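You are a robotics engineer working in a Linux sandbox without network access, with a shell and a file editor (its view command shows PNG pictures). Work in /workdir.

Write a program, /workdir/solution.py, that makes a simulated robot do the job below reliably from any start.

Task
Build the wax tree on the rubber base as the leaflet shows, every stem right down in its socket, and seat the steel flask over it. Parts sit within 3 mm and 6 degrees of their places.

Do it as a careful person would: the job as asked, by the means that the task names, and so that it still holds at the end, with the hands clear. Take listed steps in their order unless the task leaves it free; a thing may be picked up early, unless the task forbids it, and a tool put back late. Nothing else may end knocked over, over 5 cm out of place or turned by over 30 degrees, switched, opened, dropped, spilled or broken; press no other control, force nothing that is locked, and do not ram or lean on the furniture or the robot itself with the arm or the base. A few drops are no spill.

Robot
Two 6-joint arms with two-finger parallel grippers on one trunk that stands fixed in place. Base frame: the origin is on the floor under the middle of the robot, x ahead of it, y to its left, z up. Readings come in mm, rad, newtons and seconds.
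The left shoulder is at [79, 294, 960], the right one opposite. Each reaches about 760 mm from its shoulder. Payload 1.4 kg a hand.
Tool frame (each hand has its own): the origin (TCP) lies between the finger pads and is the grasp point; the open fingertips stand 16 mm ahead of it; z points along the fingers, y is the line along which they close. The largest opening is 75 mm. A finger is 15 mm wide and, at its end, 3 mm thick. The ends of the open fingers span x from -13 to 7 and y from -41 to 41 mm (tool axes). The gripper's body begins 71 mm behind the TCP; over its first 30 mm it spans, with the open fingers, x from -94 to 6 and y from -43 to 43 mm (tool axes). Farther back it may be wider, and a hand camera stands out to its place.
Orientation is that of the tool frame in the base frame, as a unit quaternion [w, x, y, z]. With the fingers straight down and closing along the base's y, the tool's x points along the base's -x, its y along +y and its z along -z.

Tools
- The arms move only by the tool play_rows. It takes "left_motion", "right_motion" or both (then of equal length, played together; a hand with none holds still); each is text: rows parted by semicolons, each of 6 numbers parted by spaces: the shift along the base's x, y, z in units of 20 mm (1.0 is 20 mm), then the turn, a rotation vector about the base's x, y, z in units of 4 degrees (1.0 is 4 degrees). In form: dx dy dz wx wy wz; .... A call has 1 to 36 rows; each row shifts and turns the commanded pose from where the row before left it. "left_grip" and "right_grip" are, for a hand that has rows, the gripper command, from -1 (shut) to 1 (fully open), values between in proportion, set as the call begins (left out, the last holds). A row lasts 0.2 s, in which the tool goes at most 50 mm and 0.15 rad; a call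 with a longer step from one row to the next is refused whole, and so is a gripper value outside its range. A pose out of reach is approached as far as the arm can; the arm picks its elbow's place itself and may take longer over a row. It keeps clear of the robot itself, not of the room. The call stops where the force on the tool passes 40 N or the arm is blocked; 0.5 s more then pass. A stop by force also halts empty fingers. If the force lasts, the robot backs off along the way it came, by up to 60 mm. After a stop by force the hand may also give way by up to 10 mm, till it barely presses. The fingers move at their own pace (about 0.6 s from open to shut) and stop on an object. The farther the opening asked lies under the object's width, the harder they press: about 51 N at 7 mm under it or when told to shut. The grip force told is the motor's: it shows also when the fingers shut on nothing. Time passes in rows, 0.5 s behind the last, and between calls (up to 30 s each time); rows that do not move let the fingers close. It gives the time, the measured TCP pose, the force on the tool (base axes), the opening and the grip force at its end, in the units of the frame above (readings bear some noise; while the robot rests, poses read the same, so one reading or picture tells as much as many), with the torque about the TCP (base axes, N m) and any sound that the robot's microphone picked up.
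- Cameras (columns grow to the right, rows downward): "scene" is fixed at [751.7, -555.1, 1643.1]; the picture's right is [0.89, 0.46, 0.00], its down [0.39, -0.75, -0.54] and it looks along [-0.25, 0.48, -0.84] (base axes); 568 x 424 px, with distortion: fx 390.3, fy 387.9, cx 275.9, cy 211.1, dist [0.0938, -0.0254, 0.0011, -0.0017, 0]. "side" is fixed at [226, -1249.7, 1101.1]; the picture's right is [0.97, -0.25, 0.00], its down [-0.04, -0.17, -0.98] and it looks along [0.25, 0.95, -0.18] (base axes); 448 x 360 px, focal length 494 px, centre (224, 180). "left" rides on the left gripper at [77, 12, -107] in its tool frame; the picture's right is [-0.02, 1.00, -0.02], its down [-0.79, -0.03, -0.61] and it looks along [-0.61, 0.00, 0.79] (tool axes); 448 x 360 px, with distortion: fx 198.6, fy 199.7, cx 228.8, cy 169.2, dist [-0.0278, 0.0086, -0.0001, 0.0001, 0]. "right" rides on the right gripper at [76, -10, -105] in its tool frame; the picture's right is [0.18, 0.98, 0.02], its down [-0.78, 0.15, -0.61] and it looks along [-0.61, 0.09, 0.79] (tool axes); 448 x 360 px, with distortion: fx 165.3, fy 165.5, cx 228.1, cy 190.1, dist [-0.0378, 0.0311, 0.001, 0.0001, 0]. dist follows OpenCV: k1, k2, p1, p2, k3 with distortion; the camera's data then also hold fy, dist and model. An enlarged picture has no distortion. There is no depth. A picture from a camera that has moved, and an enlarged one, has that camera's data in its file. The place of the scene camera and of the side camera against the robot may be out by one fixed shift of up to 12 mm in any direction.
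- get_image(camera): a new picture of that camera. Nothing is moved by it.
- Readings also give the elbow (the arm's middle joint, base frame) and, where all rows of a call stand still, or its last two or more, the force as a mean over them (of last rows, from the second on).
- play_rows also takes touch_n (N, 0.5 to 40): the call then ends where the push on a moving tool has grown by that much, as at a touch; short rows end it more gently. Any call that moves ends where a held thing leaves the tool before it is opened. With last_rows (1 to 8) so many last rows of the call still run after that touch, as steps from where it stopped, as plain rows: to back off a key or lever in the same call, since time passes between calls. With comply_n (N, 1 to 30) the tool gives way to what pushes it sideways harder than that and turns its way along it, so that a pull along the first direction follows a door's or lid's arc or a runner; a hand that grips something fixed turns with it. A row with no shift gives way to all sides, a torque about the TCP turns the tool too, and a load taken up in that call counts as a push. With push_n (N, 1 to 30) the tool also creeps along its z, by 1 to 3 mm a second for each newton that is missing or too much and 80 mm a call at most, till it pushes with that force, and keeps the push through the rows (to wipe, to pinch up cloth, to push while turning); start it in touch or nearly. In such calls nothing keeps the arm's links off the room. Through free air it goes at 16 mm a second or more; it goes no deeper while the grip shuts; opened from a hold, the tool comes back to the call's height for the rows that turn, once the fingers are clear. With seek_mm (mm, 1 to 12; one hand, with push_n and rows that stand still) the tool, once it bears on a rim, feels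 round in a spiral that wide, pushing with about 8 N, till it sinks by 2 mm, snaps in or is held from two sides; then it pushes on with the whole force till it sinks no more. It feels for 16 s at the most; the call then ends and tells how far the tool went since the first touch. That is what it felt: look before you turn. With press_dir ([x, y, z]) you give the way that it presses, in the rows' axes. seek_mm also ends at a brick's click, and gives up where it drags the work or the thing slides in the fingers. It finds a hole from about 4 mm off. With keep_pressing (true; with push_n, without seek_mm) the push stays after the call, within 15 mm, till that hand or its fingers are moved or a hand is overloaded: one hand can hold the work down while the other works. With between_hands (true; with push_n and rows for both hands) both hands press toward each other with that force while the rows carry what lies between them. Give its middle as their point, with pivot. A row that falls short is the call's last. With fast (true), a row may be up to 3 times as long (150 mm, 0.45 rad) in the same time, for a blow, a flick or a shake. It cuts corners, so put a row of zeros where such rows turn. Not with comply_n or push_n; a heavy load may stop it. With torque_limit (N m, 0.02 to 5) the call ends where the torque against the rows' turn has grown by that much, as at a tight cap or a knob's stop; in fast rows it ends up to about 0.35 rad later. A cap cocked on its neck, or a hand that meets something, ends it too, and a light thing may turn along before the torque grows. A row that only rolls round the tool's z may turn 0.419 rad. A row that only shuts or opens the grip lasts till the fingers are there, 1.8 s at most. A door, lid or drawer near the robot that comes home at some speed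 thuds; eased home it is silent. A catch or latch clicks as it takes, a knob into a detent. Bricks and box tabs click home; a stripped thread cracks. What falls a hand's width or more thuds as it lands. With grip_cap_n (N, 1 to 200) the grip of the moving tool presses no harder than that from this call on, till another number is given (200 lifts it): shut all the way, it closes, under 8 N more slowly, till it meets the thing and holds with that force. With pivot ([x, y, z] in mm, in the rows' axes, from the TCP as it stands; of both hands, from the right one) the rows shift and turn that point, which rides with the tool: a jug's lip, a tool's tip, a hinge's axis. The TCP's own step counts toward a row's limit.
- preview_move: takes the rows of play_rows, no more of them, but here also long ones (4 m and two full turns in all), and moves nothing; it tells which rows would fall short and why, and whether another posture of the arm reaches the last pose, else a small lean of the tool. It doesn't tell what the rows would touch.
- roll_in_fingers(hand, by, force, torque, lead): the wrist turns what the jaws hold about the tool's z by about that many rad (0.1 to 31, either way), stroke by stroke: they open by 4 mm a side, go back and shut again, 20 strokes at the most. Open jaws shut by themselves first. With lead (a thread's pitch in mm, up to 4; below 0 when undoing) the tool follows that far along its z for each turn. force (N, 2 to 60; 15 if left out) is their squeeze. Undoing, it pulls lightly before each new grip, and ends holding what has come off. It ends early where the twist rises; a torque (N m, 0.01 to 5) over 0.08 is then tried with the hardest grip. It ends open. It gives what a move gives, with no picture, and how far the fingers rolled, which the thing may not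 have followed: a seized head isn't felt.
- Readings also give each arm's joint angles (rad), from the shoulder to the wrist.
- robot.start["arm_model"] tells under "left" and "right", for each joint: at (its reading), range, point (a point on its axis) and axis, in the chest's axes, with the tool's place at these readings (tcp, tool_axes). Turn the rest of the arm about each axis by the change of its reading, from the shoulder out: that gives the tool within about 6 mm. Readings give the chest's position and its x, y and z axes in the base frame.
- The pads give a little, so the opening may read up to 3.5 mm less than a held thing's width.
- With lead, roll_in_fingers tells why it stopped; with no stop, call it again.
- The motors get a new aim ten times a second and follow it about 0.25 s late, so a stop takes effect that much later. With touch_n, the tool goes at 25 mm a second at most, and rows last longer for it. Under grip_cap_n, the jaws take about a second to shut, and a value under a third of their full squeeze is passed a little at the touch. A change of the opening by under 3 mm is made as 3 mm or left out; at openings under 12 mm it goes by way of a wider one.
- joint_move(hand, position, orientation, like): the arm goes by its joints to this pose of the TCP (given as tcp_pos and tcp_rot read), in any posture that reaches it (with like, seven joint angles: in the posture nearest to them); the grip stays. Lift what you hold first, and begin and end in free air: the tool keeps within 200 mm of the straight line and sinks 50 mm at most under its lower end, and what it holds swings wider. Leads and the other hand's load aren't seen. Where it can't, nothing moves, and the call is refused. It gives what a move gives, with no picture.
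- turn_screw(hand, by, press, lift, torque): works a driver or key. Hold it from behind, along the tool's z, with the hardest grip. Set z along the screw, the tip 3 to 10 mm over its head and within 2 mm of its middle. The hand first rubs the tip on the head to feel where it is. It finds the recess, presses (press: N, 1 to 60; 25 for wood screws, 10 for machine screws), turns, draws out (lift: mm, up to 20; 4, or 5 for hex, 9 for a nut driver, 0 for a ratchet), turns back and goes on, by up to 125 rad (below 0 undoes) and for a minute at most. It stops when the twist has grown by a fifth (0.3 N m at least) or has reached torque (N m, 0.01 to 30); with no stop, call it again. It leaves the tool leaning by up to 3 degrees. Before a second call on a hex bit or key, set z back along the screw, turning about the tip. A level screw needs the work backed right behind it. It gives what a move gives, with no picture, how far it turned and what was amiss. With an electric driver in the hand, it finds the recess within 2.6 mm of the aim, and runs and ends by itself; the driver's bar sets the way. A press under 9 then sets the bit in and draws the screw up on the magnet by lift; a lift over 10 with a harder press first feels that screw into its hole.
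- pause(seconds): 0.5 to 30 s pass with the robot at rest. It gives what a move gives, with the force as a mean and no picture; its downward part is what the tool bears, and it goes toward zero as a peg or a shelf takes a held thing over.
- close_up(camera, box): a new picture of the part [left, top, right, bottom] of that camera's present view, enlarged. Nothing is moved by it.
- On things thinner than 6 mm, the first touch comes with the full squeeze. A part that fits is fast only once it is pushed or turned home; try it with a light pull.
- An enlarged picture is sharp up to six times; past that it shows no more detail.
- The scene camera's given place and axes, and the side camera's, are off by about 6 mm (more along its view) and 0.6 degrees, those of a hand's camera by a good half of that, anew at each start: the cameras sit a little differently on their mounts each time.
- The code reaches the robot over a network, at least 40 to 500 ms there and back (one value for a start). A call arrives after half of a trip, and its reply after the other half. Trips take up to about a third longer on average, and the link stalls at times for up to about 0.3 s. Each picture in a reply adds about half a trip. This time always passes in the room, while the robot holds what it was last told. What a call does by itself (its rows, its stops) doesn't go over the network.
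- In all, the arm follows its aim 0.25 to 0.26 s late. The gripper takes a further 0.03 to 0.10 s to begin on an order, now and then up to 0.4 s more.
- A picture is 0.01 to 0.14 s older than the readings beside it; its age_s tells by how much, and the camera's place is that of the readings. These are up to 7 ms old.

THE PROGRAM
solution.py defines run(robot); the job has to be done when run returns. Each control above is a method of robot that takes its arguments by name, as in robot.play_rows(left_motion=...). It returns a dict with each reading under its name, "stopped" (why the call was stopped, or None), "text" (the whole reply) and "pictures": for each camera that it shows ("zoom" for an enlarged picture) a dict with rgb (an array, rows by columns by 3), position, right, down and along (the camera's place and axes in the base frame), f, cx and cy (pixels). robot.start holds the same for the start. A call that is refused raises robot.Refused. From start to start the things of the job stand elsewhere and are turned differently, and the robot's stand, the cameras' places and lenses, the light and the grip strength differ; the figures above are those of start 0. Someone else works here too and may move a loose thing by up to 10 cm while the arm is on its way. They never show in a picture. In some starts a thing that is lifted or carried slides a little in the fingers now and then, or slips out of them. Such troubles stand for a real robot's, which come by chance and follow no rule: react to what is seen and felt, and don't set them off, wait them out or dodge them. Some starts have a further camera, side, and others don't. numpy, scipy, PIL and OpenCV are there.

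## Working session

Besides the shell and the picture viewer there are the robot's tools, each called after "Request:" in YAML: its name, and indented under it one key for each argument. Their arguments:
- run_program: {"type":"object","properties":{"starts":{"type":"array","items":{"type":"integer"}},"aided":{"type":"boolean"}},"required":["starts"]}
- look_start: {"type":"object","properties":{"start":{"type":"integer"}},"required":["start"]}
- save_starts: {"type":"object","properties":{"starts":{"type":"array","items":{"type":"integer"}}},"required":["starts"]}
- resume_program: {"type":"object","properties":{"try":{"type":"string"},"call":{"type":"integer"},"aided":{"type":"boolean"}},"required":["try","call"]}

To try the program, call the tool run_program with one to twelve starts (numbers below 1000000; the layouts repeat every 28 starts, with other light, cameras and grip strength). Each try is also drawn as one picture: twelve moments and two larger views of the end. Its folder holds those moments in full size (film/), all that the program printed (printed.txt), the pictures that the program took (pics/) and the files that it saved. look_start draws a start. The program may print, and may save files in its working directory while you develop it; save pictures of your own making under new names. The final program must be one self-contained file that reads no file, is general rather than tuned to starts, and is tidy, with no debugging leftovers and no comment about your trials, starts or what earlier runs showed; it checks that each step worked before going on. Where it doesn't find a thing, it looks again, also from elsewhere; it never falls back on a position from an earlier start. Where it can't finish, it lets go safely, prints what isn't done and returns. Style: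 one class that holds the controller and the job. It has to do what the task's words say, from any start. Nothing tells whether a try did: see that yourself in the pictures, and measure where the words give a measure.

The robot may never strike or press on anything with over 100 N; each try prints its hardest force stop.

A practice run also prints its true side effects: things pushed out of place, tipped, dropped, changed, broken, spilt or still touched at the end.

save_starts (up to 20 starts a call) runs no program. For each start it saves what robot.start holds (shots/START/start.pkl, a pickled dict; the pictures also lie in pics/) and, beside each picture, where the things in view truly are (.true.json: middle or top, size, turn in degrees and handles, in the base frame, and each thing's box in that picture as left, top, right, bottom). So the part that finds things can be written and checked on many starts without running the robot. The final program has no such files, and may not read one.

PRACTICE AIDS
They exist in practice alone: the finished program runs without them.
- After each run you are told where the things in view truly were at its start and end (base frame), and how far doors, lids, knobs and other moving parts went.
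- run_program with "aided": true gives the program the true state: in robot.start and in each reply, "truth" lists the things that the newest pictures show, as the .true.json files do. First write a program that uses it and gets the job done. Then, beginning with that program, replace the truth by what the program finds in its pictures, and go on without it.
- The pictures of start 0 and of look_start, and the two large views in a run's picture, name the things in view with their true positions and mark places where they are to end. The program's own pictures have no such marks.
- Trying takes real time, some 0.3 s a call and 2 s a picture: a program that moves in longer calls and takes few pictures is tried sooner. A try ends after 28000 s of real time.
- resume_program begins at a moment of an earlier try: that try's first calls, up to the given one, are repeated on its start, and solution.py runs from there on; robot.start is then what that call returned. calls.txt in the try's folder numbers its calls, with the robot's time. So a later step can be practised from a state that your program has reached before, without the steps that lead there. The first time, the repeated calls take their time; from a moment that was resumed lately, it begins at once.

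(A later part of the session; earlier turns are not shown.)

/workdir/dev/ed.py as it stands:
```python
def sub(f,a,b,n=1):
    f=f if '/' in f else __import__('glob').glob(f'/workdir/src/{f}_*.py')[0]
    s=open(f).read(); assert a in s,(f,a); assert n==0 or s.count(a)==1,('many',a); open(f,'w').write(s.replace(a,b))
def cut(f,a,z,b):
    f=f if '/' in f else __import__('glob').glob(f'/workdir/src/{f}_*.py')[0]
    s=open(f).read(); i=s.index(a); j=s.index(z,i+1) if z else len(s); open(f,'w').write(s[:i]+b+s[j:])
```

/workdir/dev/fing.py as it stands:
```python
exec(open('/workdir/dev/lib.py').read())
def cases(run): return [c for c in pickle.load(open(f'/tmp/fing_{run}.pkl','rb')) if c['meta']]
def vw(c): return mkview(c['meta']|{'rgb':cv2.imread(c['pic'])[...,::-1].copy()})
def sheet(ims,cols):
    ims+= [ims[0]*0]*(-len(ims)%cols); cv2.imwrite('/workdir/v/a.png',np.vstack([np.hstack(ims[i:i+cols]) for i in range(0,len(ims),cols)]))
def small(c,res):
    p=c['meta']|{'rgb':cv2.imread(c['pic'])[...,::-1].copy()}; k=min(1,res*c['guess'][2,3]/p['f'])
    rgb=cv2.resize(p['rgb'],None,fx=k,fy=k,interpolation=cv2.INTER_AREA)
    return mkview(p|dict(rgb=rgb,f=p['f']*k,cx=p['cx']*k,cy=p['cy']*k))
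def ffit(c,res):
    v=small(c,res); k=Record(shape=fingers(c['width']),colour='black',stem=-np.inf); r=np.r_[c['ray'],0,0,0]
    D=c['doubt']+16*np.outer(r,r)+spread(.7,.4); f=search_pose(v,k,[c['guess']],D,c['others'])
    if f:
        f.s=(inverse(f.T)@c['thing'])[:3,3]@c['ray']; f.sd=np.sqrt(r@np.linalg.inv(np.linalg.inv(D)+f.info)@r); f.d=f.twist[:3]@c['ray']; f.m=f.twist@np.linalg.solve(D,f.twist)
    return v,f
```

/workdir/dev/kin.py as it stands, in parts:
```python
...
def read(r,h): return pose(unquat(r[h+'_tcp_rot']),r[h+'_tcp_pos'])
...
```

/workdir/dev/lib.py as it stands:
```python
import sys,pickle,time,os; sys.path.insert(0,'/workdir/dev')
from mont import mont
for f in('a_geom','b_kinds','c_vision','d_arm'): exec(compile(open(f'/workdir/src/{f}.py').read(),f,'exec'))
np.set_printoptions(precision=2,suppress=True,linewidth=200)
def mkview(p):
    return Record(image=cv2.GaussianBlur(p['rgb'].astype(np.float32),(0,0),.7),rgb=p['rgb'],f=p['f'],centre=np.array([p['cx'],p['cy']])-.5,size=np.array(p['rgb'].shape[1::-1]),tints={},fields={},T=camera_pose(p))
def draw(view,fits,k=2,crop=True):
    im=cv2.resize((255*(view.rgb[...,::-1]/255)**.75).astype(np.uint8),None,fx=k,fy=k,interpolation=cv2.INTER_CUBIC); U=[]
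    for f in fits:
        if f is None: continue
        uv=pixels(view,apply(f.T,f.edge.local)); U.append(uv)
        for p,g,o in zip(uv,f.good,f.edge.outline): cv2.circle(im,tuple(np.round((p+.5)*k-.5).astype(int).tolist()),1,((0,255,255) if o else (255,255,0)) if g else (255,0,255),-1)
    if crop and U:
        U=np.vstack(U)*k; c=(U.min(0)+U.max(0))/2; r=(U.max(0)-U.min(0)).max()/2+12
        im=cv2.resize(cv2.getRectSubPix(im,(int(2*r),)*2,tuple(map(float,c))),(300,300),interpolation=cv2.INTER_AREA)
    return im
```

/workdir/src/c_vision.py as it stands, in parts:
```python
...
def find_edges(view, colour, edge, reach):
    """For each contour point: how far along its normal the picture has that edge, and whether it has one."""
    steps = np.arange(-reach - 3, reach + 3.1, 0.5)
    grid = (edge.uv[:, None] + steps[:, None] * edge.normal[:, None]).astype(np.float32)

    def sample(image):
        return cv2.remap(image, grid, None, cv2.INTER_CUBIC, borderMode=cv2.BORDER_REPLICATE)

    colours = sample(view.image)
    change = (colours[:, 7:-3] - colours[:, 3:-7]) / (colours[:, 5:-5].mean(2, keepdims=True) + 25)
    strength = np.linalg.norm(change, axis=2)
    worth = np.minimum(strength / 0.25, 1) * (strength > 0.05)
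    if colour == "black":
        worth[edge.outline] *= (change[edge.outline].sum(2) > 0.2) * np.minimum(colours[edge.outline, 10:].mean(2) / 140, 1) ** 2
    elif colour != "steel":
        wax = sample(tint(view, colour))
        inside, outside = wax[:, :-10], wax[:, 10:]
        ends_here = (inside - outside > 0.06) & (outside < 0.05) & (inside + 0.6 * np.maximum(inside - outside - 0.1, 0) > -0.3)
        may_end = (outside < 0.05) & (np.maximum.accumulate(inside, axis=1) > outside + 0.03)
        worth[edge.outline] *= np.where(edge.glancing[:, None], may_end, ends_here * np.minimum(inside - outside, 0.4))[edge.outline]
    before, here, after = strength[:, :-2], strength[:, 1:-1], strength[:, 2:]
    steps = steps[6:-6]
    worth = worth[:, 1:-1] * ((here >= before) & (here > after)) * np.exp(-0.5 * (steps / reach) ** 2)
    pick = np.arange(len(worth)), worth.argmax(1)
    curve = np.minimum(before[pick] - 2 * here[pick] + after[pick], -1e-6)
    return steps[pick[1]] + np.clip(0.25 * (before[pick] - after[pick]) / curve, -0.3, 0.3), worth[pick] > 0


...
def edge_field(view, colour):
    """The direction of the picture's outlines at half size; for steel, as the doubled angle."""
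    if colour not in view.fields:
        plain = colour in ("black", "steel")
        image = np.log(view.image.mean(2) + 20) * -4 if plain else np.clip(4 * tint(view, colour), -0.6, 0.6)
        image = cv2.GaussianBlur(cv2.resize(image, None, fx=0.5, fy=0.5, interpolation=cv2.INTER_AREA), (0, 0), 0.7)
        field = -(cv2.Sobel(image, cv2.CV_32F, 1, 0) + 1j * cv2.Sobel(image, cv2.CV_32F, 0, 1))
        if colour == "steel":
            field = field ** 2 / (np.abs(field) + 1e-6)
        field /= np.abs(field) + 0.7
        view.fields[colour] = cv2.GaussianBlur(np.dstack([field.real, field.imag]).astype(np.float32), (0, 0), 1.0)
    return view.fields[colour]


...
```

View /workdir/v/a.png

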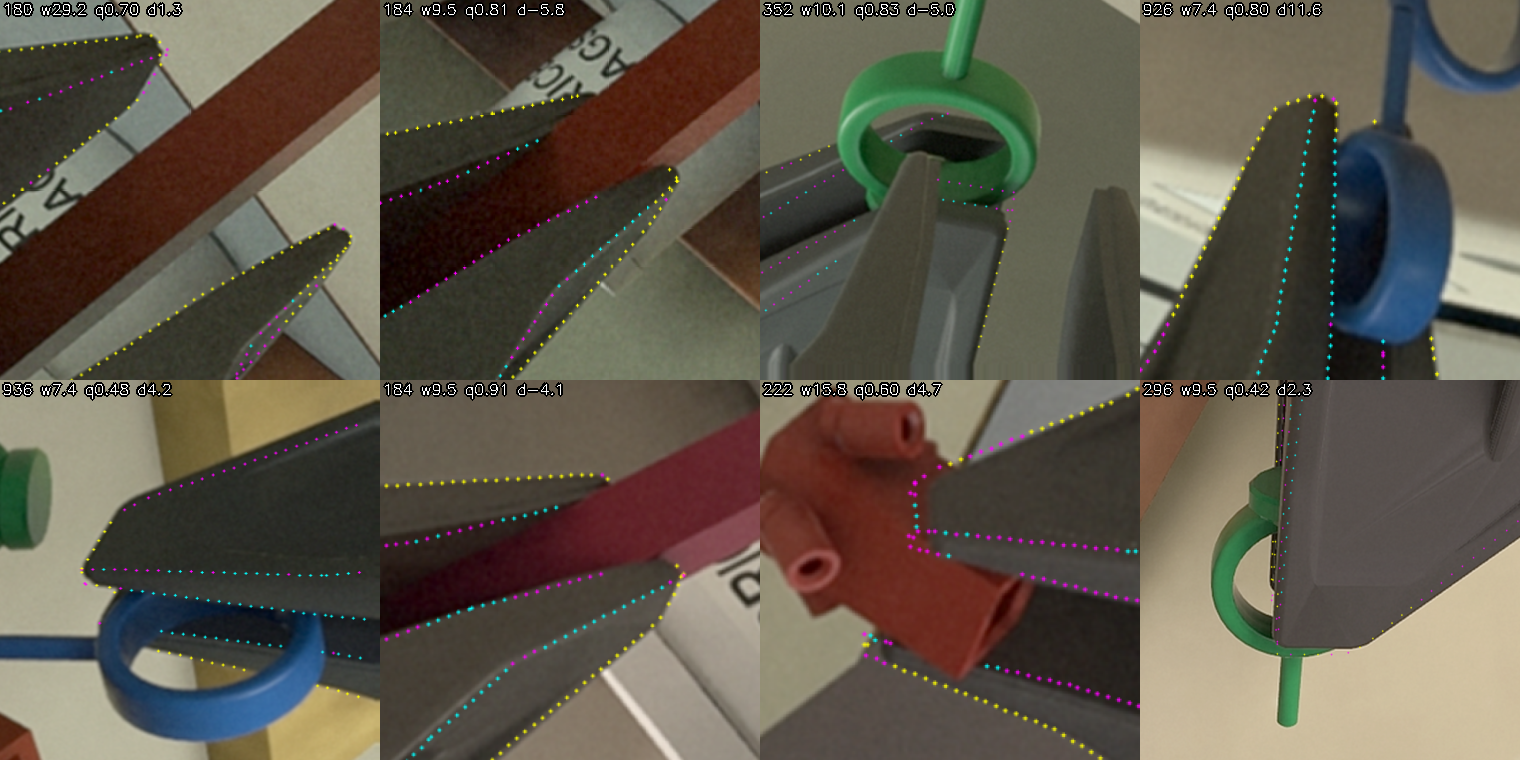

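```bash
cd /workdir && export OMP_NUM_THREADS=1 OPENBLAS_NUM_THREADS=1 && python3 - <<'E'
exec(open('/workdir/dev/ed.py').read())
sub('c','''    elif colour != "steel":
        wax =''','''    elif colour == "grey":
        worth[edge.outline] *= np.where(change[edge.outline].max(2) > 0.06, 1, 0.3)
    elif colour != "steel":
        wax =''')
sub('c','''        plain = colour in ("black", "steel")''','''        plain = colour in ("black", "grey", "steel")''')
E
sed -i "s/def ffit(c,res):/def ffit(c,res,col='grey'):/; s/colour='black',stem=-np.inf); r=/colour=col,stem=-np.inf); r=/" dev/fing.py
cat > /tmp/f3.py <<'E'
exec(open('/workdir/dev/fing.py').read())
C=sum([[c|{'run':r} for c in cases('049_start'+r)] for r in sys.argv[1].split(',')],[])
for col,res in (('black',2.4),('grey',2.4),('grey',1.6)):
    G=[]; t0=time.time(); N=0
    for c in C:
        if not c['held'] or c['kind'] in ('base','flask','sprue'): continue
        if c['who']=='pick' or c['who']=='hand_over' and abs(c['width']-w)>.3 or not G: G.append([])
        w=c['width']
        if len(G[-1])>5: continue
        v,f=ffit(c,res,col); N+=1
        G[-1].append((f.s,f.quality,f.support,f.sd,c['n'],int(c['run'])) if f else (0,0,0,9,c['n'],0))
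    R=[]
    for g in map(np.array,G):
        ok=(g[:,1]>.45)&(g[:,2]>=20)&(g[:,3]<1.5)
        if ok.sum()>2: R+=list(np.c_[g[:,0]-np.median(g[ok,0]),g[:,1:]])
    R=np.array(R); print(col,res,'groups',len(G),N,len(R),'t',round((time.time()-t0)/N,2))
    for lo,hi in ((0,.3),(.3,.45),(.45,.6),(.6,.75),(.75,1.01)):
        m=(R[:,1]>=lo)&(R[:,1]<hi)&(R[:,2]>=20)&(R[:,3]<1.5); e=np.abs(R[m,0])
        if m.any(): print('  q',lo,m.sum(),'rms',np.sqrt(np.mean(e**2)).round(1),'>3:',[f'{r[5]:.0f}:{r[4]:.0f}' for r in R[m][e>3]])
E
ls /tmp/fing_*; python3 /tmp/f3.py 93,94
```

```text
/tmp/fing_049_start93.pkl
/tmp/fing_049_start94.pkl
black 2.4 groups 42 169 82 t 0.04
  q 0 2 rms 15.8 >3: ['93:1101']
  q 0.3 8 rms 3.5 >3: ['93:296', '93:767', '93:1164']
  q 0.45 37 rms 2.8 >3: ['93:1106', '94:356']
  q 0.6 20 rms 1.6 >3: ['93:312', '93:685', '94:359']
  q 0.75 10 rms 1.5 >3: ['93:1149']
grey 2.4 groups 42 169 116 t 0.04
  q 0.3 12 rms 7.2 >3: ['93:370', '93:455', '93:1101', '93:1164']
  q 0.45 30 rms 3.2 >3: ['93:724', '93:1106', '94:356']
  q 0.6 38 rms 1.0 >3: ['94:359']
  q 0.75 29 rms 1.3 >3: ['93:1149']
grey 1.6 groups 42 169 116 t 0.04
  q 0.3 3 rms 6.6 >3: ['93:1101']
  q 0.45 27 rms 0.6 >3: []
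  q 0.6 44 rms 1.8 >3: ['93:724', '93:1106']
  q 0.75 36 rms 2.4 >3: ['93:357', '93:1144', '93:1149', '93:1164']
```

```bash
cd /workdir && wc -l src/*.py && cat src/f_look.py
```

```text
   152 src/a_geom.py
   179 src/b_kinds.py
   268 src/c_vision.py
   329 src/d_arm.py
   171 src/e_belief.py
   320 src/f_look.py
   154 src/g_move.py
   319 src/h_hand.py
   190 src/i_plan.py
   273 src/j_job.py
  2355 total
    # ------------------------------------------------------------ looking

    def photograph(self, camera, box, scale=1):
        reply = self.robot.close_up(camera=camera.name, box=[round(edge) for edge in box])
        return view_of(reply["pictures"]["zoom"], camera, scale)

    def zoom_on(self, camera, points, margin):
        """An enlarged picture of some points with a margin (mm) round them, or None if the camera misses them."""
        lens, seen = camera.lens, apply(inverse(self.world(camera)), points)
        seen = seen[in_view(lens, seen)]
        if len(seen) <= len(points) / 4:
            return None
        uv = pixels(lens, seen)
        size = np.ptp(uv, axis=0) + 2 * margin * lens.f / seen[:, 2].mean()
        half = np.clip((size / lens.size).max(), 1 / 6, 1) * lens.size / 2
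        centre = np.clip((uv.min(0) + uv.max(0)) / 2, half, lens.size - half)
        return self.photograph(camera, np.r_[centre - half, centre + half])

    def holders(self):
        return [prop(holder(thing.rest.holder), self.bench.T @ shift(thing.T[:3, 3] * [1, 1, 0]), "wood", thing)
                for thing in self.known() if thing.parent is self.bench and thing.rest.holder]

    def scenery(self, camera=None):
        """The parts and their holders; for a camera, also the arms. Only its own fingers are just where they are believed."""
        items = [prop(thing.kind.shape, self.world(thing), thing.kind.colour, thing) for thing in self.known()] + self.holders()
        for arm in self.arms if camera else ():
            items += self.arm_scenery(arm, arm.q, 0 if camera is arm.camera else 2.5)
        return items

    def scenery_round(self, focus):
        """What may hide a point on the bench or on the tree; small parts that are farther off count as balls."""
        items = [item for item in self.scenery() if not item.owner or item.owner.parent not in self.arms]
        return [item if item.radius > 30 or np.linalg.norm(item.middle - focus) < 70 else prop(BALL, pose(0.8 * item.radius * np.eye(3), item.middle))
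                for item in items]

    def arm_scenery(self, arm, q, margin):
        body = bulk(arm, q, 0, 0)
        return ([prop(fingers(arm.width, margin), body.T[0], "black", arm), prop(PALM_SHAPE, body.T[0], "black")]
                + [prop(BALL, pose(radius * np.eye(3), centre), "black") for centre, radius in zip(body.balls[0], body.radii)])

    def looks(self, thing):
        """As much of a part as shows where it is now."""
        return thing.rest.seen if thing.parent is self.bench else thing.kind

    def in_the_way(self, camera, frame, kind):
        items = [item for item in self.scenery(camera) + self.woodwork * (frame is self.base) if item.owner is not frame]
        return occluders(items, self.world(camera), apply(self.world(frame), kind.shape.middle), kind.shape.radius + 5, kind.colour)

    def shown(self, camera, thing):
        """The share of a part that is in a camera's view, with nothing known in front of it."""
        points = apply(self.relation(thing, camera)[0], thing.kind.studs)
        hidden = [first_hits(triangles, points) > 1 for triangles, _ in self.in_the_way(camera, thing, thing.kind)]
        return np.mean(in_view(camera.lens, points, 0.01) & ~np.any(hidden, axis=0))

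    def measure(self, view, frame, kind, slack=0.12, least=0.6):
        """Fits a shape where it is expected in a picture and learns from that. Tells whether it was there.

        A small shape's size tells little of its distance, and a ring seen from the front little
        of its tilt; that is left to a second camera.
        """
        guess, J = self.relation(frame, view.camera)
        depth = np.outer(*2 * [np.r_[guess[:3, 3] @ guess[:3, :3], 0, 0, 0] / kind.shape.radius])
        noise = spread(slack, 30 * slack / kind.shape.radius) + 0.2 ** 2 * depth
        doubt = J @ self.doubt @ J.T + noise
        noise += depth * (0.1 if kind.colour in ("black", "steel") else 2)
        if kind.stem > -np.inf and abs(unit(guess[:3, 3]) @ guess[:3, 1]) > 0.88:
            noise += spread(0, (8, 0, 8))
        others, before = self.in_the_way(view.camera, frame, kind), self.belief()
        fit = search_pose(view, kind, [guess], doubt, others)
        if fit and fit.quality < 0.75:
            self.learn(J, noise, fit.info, (np.linalg.inv(doubt) + fit.info) @ fit.twist)
            moved = self.in_the_way(view.camera, frame, kind)  # what hides the shape may be off along with it
            self.return_to(before)
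            fits = [fit_pose(view, kind, guess, doubt, *start) for start in ((moved, fit.twist), (others, 0 * fit.twist), (others, 0 * fit.twist, 20))]
            fit = max(filter(None, fits + [fit]), key=lambda fit: fit.quality)
        self.last_fit, self.last_doubt = fit, doubt  # DEV
        frame.proof = fit.proof if fit else 0
        if not fit or fit.quality < least or fit.support < 20 or fit.twist @ np.linalg.solve(doubt, fit.twist) > (50 if getattr(frame, "sure", True) else 18):
            return False
        self.learn(J, noise, fit.info, (np.linalg.inv(doubt) + fit.info) @ fit.twist)
        return True

    def is_new_side(self, camera, thing):
        """Whether a camera sees a part from another side than the one that it was found from."""
        return unit(self.world(camera)[:3, 3] - self.middle(thing)) @ unit(thing.witness - self.middle(thing)) < np.cos(15 * DEG)

    def track(self, view, thing):
        """Measures a part, allowing that it was moved if it fits badly where it was."""
        doubt = self.doubt.copy()
        for amount, least in ((0, 0.75), (4, 0.75), (0, 0.6), (2, 0.6)):
            self.unsettle(thing, amount)
            if self.measure(view, thing, self.looks(thing), least=least):
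                thing.sure |= self.is_new_side(view.camera, thing)
                return True
            self.doubt = doubt.copy()
        return False

    def picture_of(self, camera, things):
        doubts = [J[:3] @ self.doubt @ J[:3].T for _, J in (self.relation(thing, camera) for thing in things)]
        return self.zoom_on(camera, np.vstack([self.surface(thing) for thing in things]), 5 + 1.5 * np.sqrt(max(map(np.trace, doubts))))

    def look(self, camera, things):
        """Takes one picture of some things and tells for each whether it was seen where expected."""
        view = self.picture_of(camera, things)
        return np.array([bool(view) and self.track(view, thing) for thing in things])

    def best_pose(self, thing, poses, marks):
        """Which of some poses of a part explains best how both hands' cameras show some parts. Those like the first are preferred."""
        points, scores = np.vstack([self.surface(mark) for mark in marks]), np.array([gap(T, poses[0])[1] for T in poses]) * (0.1 - 0.15 * len(marks))
        views = [self.zoom_on(arm.camera, points, 20) for arm in self.arms]
        for view, mark, (k, thing.T) in itertools.product(filter(None, views), marks, enumerate(poses)):
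            fit = search_pose(view, self.looks(mark), [self.relation(mark, view.camera)[0]], spread(5, 4), self.in_the_way(view.camera, mark, mark.kind))
            scores[k] += fit.score if fit else 0
        thing.T = poses[0]
        log("  turn", scores[0].round(2), scores.argmax(), scores.max().round(2), np.median(scores).round(2))  # DEV
        return poses[scores.argmax() if scores.max() > scores[0] + 0.1 else 0]

    def check_turn(self, thing):
        """Tries all turns of a part on the bench; the base is judged by the tree that it carries."""
        spot, tree = shift(thing.T[:3, 3]), self.carried_by(thing)[-5:]
        poses = [spot @ turn(yaw * Z) @ inverse(spot) @ thing.T for yaw in (np.arange(0, 360, 10) * DEG if tree else thing.rest.yaws)]
        if thing.kind in TIERS and thing.rest in thing.kind.falls:
            poses += [thing.T @ turn(angle * DEG * Y) for angle in range(15, 360, 15)]
        best = self.best_pose(thing, poses, tree or [thing])
        if best is not poses[0]:
            self.assume(thing, self.bench, best, thing.rest.doubt)

    def find_in_hand(self, arm):
        """Tries where a part may have slid to in the fingers. Tells whether it is seen there."""
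        thing, pads = arm.load, shift(10 * Z)
        axes = [Y, X, Z, unit(X + Z), unit(X - Z)] if arm.grip.rough else [Y]
        poses = [thing.T] + [pads @ turn(angle * DEG * axis) @ inverse(pads) @ thing.T for axis in axes for angle in (-12, 12, -24, 24, -36, 36)]
        if thing.kind in TIERS:
            pivot = pads if arm.grip.rough else shift(thing.T[:3, 3])
            poses += [pivot @ turn(angle * DEG * thing.T[:3, 1]) @ inverse(pivot) @ thing.T for angle in range(15, 360, 15)]
        best = self.best_pose(thing, poses, [thing])
        self.assume(thing, arm, best, spread((5, 1, 5), (3, 8, 3), best))
        return any([self.look(watcher.camera, [thing])[0] for watcher in (arm, arm.other)])

    def read_hole(self, camera):
        """Finds how the base is turned from the dark corners of its square hole. Tells whether they showed."""
        view = self.zoom_on(camera, self.surface(self.base), 8)
        if not view or not self.track(view, self.base):
            return False
        radius, angle = np.meshgrid((5.4, 5.8, 6.2, 6.6), np.arange(0, 360, 5) * DEG)
        ring = np.dstack([radius * np.cos(angle), radius * np.sin(angle), 0 * angle + BASE_HEIGHT])
        shade = cv2.remap(view.image.mean(2), pixels(view, apply(self.relation(self.base, camera)[0], ring)).astype(np.float32), None, cv2.INTER_CUBIC)
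        wave = np.mean((shade - shade.mean()) * np.exp(4j * angle)) / (shade.std() + 1e-6)
        log("  hole", abs(wave), np.angle(wave) / 4 / DEG)  # DEV
        if abs(wave) < 0.3:
            return False
        self.relabel(self.base, turn(np.angle(wave) / 4 * Z))
        self.loosen(self.base, spread(0, (0, 0, 2)))
        return self.track(view, self.base)

    def look_at_fingers(self, camera, arm):
        shape = fingers(arm.width)
        view = self.zoom_on(camera, apply(arm.T, shape.points[shape.points[:, 2] > -30]), 15)
        return bool(view) and self.measure(view, arm, Record(shape=shape, colour="black", stem=-np.inf), 0.5)

    # ------------------------------------------------------------ searching the bench

    def missing(self, kind):
        return [thing for thing in self.things if thing.kind is kind and not thing.found]

    def rests(self, kind):
        """The ways in which a missing part may lie. The sprue stands in its holder till it is handled."""
        fallen = kind is not BASE and any(thing.handled for thing in self.missing(kind))
        return kind.rests + kind.falls if fallen else kind.rests[kind is SPRUE:]

    def on_bench(self, view, uv, height):
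        """Where the rays through some pixels come to a height over the bench."""
        eye = self.world(view.camera)
        ways = rays(view, uv) @ eye[:3, :3].T
        return eye[:3, 3] + ways * (self.bench.T[2, 3] + height - eye[2, 3]) / np.minimum(ways[:, 2:], -1e-3)

    def within_reach(self, points):
        distance = np.min([np.linalg.norm((points - arm.foot)[..., :2], axis=-1) for arm in self.arms], axis=0)
        return (distance < 820) & (points[..., 0] > 150) & (np.abs(points[..., 1]) < 620)

    def spot_by_outline(self, view, kind):
        """Pixels where a picture looks most like a big round part that stands on the bench, or lies where it was bare."""
        back, found, spots = inverse(self.world(view.camera)), [], []
        places = BENCH_GRID[::14, ::14][self.within_reach(BENCH_GRID[::14, ::14])]
        lying = [shift(place) @ turn(yaw * Z) @ rest.T for rest in self.rests(kind) if abs(rest.T[2, 2]) < 0.5 for yaw in rest.yaws for place in places]
        for T in [*map(shift, places), *[T for T in lying if np.mean(self.bare[cells(apply(T, kind.studs))] > 0) > 0.7]]:
            guess = back @ self.bench.T @ T
            if in_view(view, apply(guess, kind.shape.middle)):
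                match, twist = slide_outline(view, kind, guess, spread((30, 30, 5), 0))
                found.append((match, pixels(view, apply(nudge(guess, twist), kind.shape.middle))))
        for match, uv in sorted(found, key=lambda item: -item[0]):
            if match > 0.12 and all(np.linalg.norm(uv - other) > 25 for other in spots):
                spots.append(uv)
        return spots[:3]

    def spot_by_colour(self, view, kind):
        """Pixels where a picture has a patch of a part's colour and size that nothing known explains."""
        back, spots = inverse(self.world(view.camera)), []
        mask = cv2.morphologyEx((tint(view, kind.colour) > 0).astype(np.uint8), cv2.MORPH_CLOSE, np.ones((3, 3)))
        for thing in self.known():
            seen = apply(back, self.surface(thing))
            if thing.kind.colour in (kind.colour, "purple") and seen[:, 2].min() > 30:
                hull = cv2.convexHull(np.rint(pixels(view, seen)).astype(np.int32))
                cv2.polylines(cv2.fillConvexPoly(mask, hull, 0), [hull], True, 0, 3)
        for *corner, width, height, area in cv2.connectedComponentsWithStats(mask)[2][1:]:
            uv = np.add(corner, [width / 2, height / 2])
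            place = self.on_bench(view, uv, kind.shape.radius)[0]
            scale = apply(back, place)[2] / view.f
            if self.within_reach(place) and 0.65 < np.hypot(width, height) * scale / kind.shape.radius < 4 and area * scale ** 2 > 25:
                spots.append(uv)
        return spots

    def identify(self, view, kind, places):
        """Checks in a close picture whether a missing part is there, and takes it into the filter if so.

        places tells where its middle would be for each of its ways to rest.
        """
        eye, fits = self.world(view.camera), []
        others = occluders(self.scenery(view.camera), eye, places[0], kind.shape.radius + 15, kind.colour)
        for rest, place in zip(self.rests(kind), places):
            poses = [turn(yaw * Z) @ rest.T for yaw in rest.yaws]
            poses = [inverse(eye) @ shift(place - apply(T, rest.seen.shape.middle)) @ T for T in poses]
            doubt = rest.doubt * np.outer(*2 * [[0, 0, 0, 1, 1, 1]]) + spread(np.sqrt(self.doubt[2, 2] * (kind.shape.radius / 90) ** 2 + 40), 1)
            fits.append((search_pose(view, rest.seen, poses, doubt, others), rest))
        fit, rest = max(fits, key=lambda pair: pair[0].quality + 0.07 * pair[0].proof - 0.004 * pair[1].wobble if pair[0] else 0)
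        self.last_fit = fit  # DEV
        if not fit or fit.quality < 0.72:
            return False
        thing, T = self.missing(kind)[0], inverse(self.bench.T) @ eye @ fit.T @ inverse(rest.T)
        if rest in kind.rests:
            T = shift(T[:3, 3] * [1, 1, 0]) @ turn(np.arctan2(T[1, 0], T[0, 0]) * Z)
        self.assume(thing, self.bench, T @ rest.T, rest.doubt)
        taken = [self.middle(other) for other in self.known()]
        taken += [mistake.place for mistake in self.mistakes if mistake.kind is kind and np.linalg.norm(mistake.witness - eye[:3, 3]) < 40]
        thing.rest, thing.witness, thing.found = rest, eye[:3, 3], True
        thing.found = self.measure(view, thing, rest.seen) and all(np.linalg.norm(place - self.middle(thing)) > 15 for place in taken)
        return thing.found

    def cross_check(self, camera):
        """Looks at the parts that have shown from one side only. One that does not show from here too, or is counted twice, was a mistake."""
        plain = self.in_plain_view(camera)
        for thing in [thing for thing in self.known() if thing.parent is self.bench]:
            real = thing.sure or thing not in plain or not self.is_new_side(camera, thing) or self.look(camera, [thing])[0]
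            if not real or any(other.kind is thing.kind and gap(self.world(other), self.world(thing))[0] < 12 for other in self.known(thing)):
                log("MISTAKE", thing.kind.name, self.middle(thing).round(), real)  # DEV
                self.lose(thing)

    def chart(self, view):
        """Notes where a picture shows the bare bench or rack: nothing stands there, nor between there and the camera."""
        T = self.relation(self.bench, view.camera)[0]
        seen = apply(T, BENCH_GRID + LEVELS[:, None, None, None] * Z)
        shows = in_view(view, seen) & (np.sum(seen ** 2, axis=-1) < 2.8 * view.f * (seen @ T[:3, 2]) ** 2 / inverse(T)[2, 3])
        column, row = np.moveaxis(np.clip(pixels(view, seen), 0, view.size - 1).astype(int), -1, 0)
        distances = {thing: np.linalg.norm((BENCH_GRID - thing.T[:3, 3])[..., :2], axis=-1)
                     for thing in self.known() if thing.parent is self.bench and thing.sure and thing.rest in thing.kind.rests}
        for level, radius in enumerate((90, 30)):
            near = [distance < radius for thing, distance in distances.items() if thing.rest.holder == LEVELS[level]]
            near = shows[level] & np.any(near if level else near + [self.bare > 0], axis=0)
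            if near.sum() > 8 * radius:
                top = plain_area(view, row[level, near], column[level, near], 0 if level else 9)
                self.bare += shows[0] & (top[row[0], column[0]] > level)
                free = (shows & (cv2.morphologyEx(top, cv2.MORPH_CLOSE, np.ones((19, 19)))[row, column] > 0))[level:]
                self.unseen = np.minimum(self.unseen, np.where(free.any(0), LEVELS[level + free.argmax(0)], LEVELS[-1]))
        for thing, distance in distances.items():
            under = distance < (28 if thing.rest.holder else min(thing.kind.shape.radius, 54) + 10)
            self.unseen[under], self.bare[under] = thing.rest.holder, 0 if thing.rest.holder else 2
        self.clutter = self.unseen * ~beyond_front_edge(self.bare > 1) if np.sum(self.bare > 1) > 3000 else self.unseen

    def scan(self, camera):
        """Searches all that a camera sees for the parts that are missing, and charts the bench."""
        size, tried = camera.lens.size, []

        def follow_up(view, kind, spots):
            for uv in spots:
                places = [self.on_bench(view, uv, apply(rest.T, rest.seen.shape.middle)[2])[0] for rest in self.rests(kind)]
                if self.missing(kind) and all(kind is not other or np.linalg.norm(places[0] - there) > 8 for other, there in tried):
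                    tried.append((kind, places[0]))
                    close = self.zoom_on(camera, places, kind.shape.radius + 12)
                    if close:
                        self.identify(close, kind, places)

        if self.get_bearings(camera, 5):
            self.cross_check(camera)
        whole = self.photograph(camera, np.r_[0, 0, size], 2)
        for kind in (BASE, FLASK):
            if self.missing(kind):
                follow_up(whole, kind, self.spot_by_outline(whole, kind))
        for corner in sorted(itertools.product((0, 0.3, 0.6), repeat=2), key=lambda corner: -corner.count(0.3)):
            kinds = [kind for kind in (*TIERS, HUB, SPRUE) if self.missing(kind)]
            probes = size * (corner + np.array(list(itertools.product((0.05, 0.2, 0.35), repeat=2))))
            if kinds and self.within_reach(self.on_bench(whole, 2 * probes, 0)).any():
                tile = self.photograph(camera, np.r_[size * corner, size * corner + 0.4 * size])
                for kind in kinds:
                    follow_up(tile, kind, self.spot_by_colour(tile, kind))
        self.chart(whole)

    def in_plain_view(self, camera):
        """The parts on the bench that a camera should see well, those first that look largest."""
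        sizes = {thing: thing.kind.shape.radius * camera.lens.f / np.linalg.norm(self.relation(thing, camera)[0][:3, 3]) for thing in self.known()}
        return [thing for thing in sorted(sizes, key=sizes.get, reverse=True)
                if thing.parent is self.bench and sizes[thing] > 5.5 and self.shown(camera, thing) > 0.75]

    def get_bearings(self, camera, count):
        """Ties a camera to the bench by a few parts, and tells whether that worked.

        A part may be taken for its neighbour, so each is tried as the first till most of the others agree.
        """
        things = self.in_plain_view(camera)
        things.sort(key={thing: sum(other.kind is thing.kind for other in things[:k]) for k, thing in enumerate(things)}.get)
        sights = [(view, thing) for thing in things[:count] if (view := self.picture_of(camera, [thing]))]
        before = best = self.belief()
        most = len(sights) > 1
        for first in range(len(sights)):
            if most < 0.7 * len(sights):
                self.return_to(before)
                agreed = sum(self.track(*sight) for sight in sights[first:] + sights[:first])
                most, best = (agreed, self.belief()) if agreed > most else (most, best)
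        self.return_to(best)
        log("  bearings", camera.name, most, len(sights))  # DEV
        return most > 1
```

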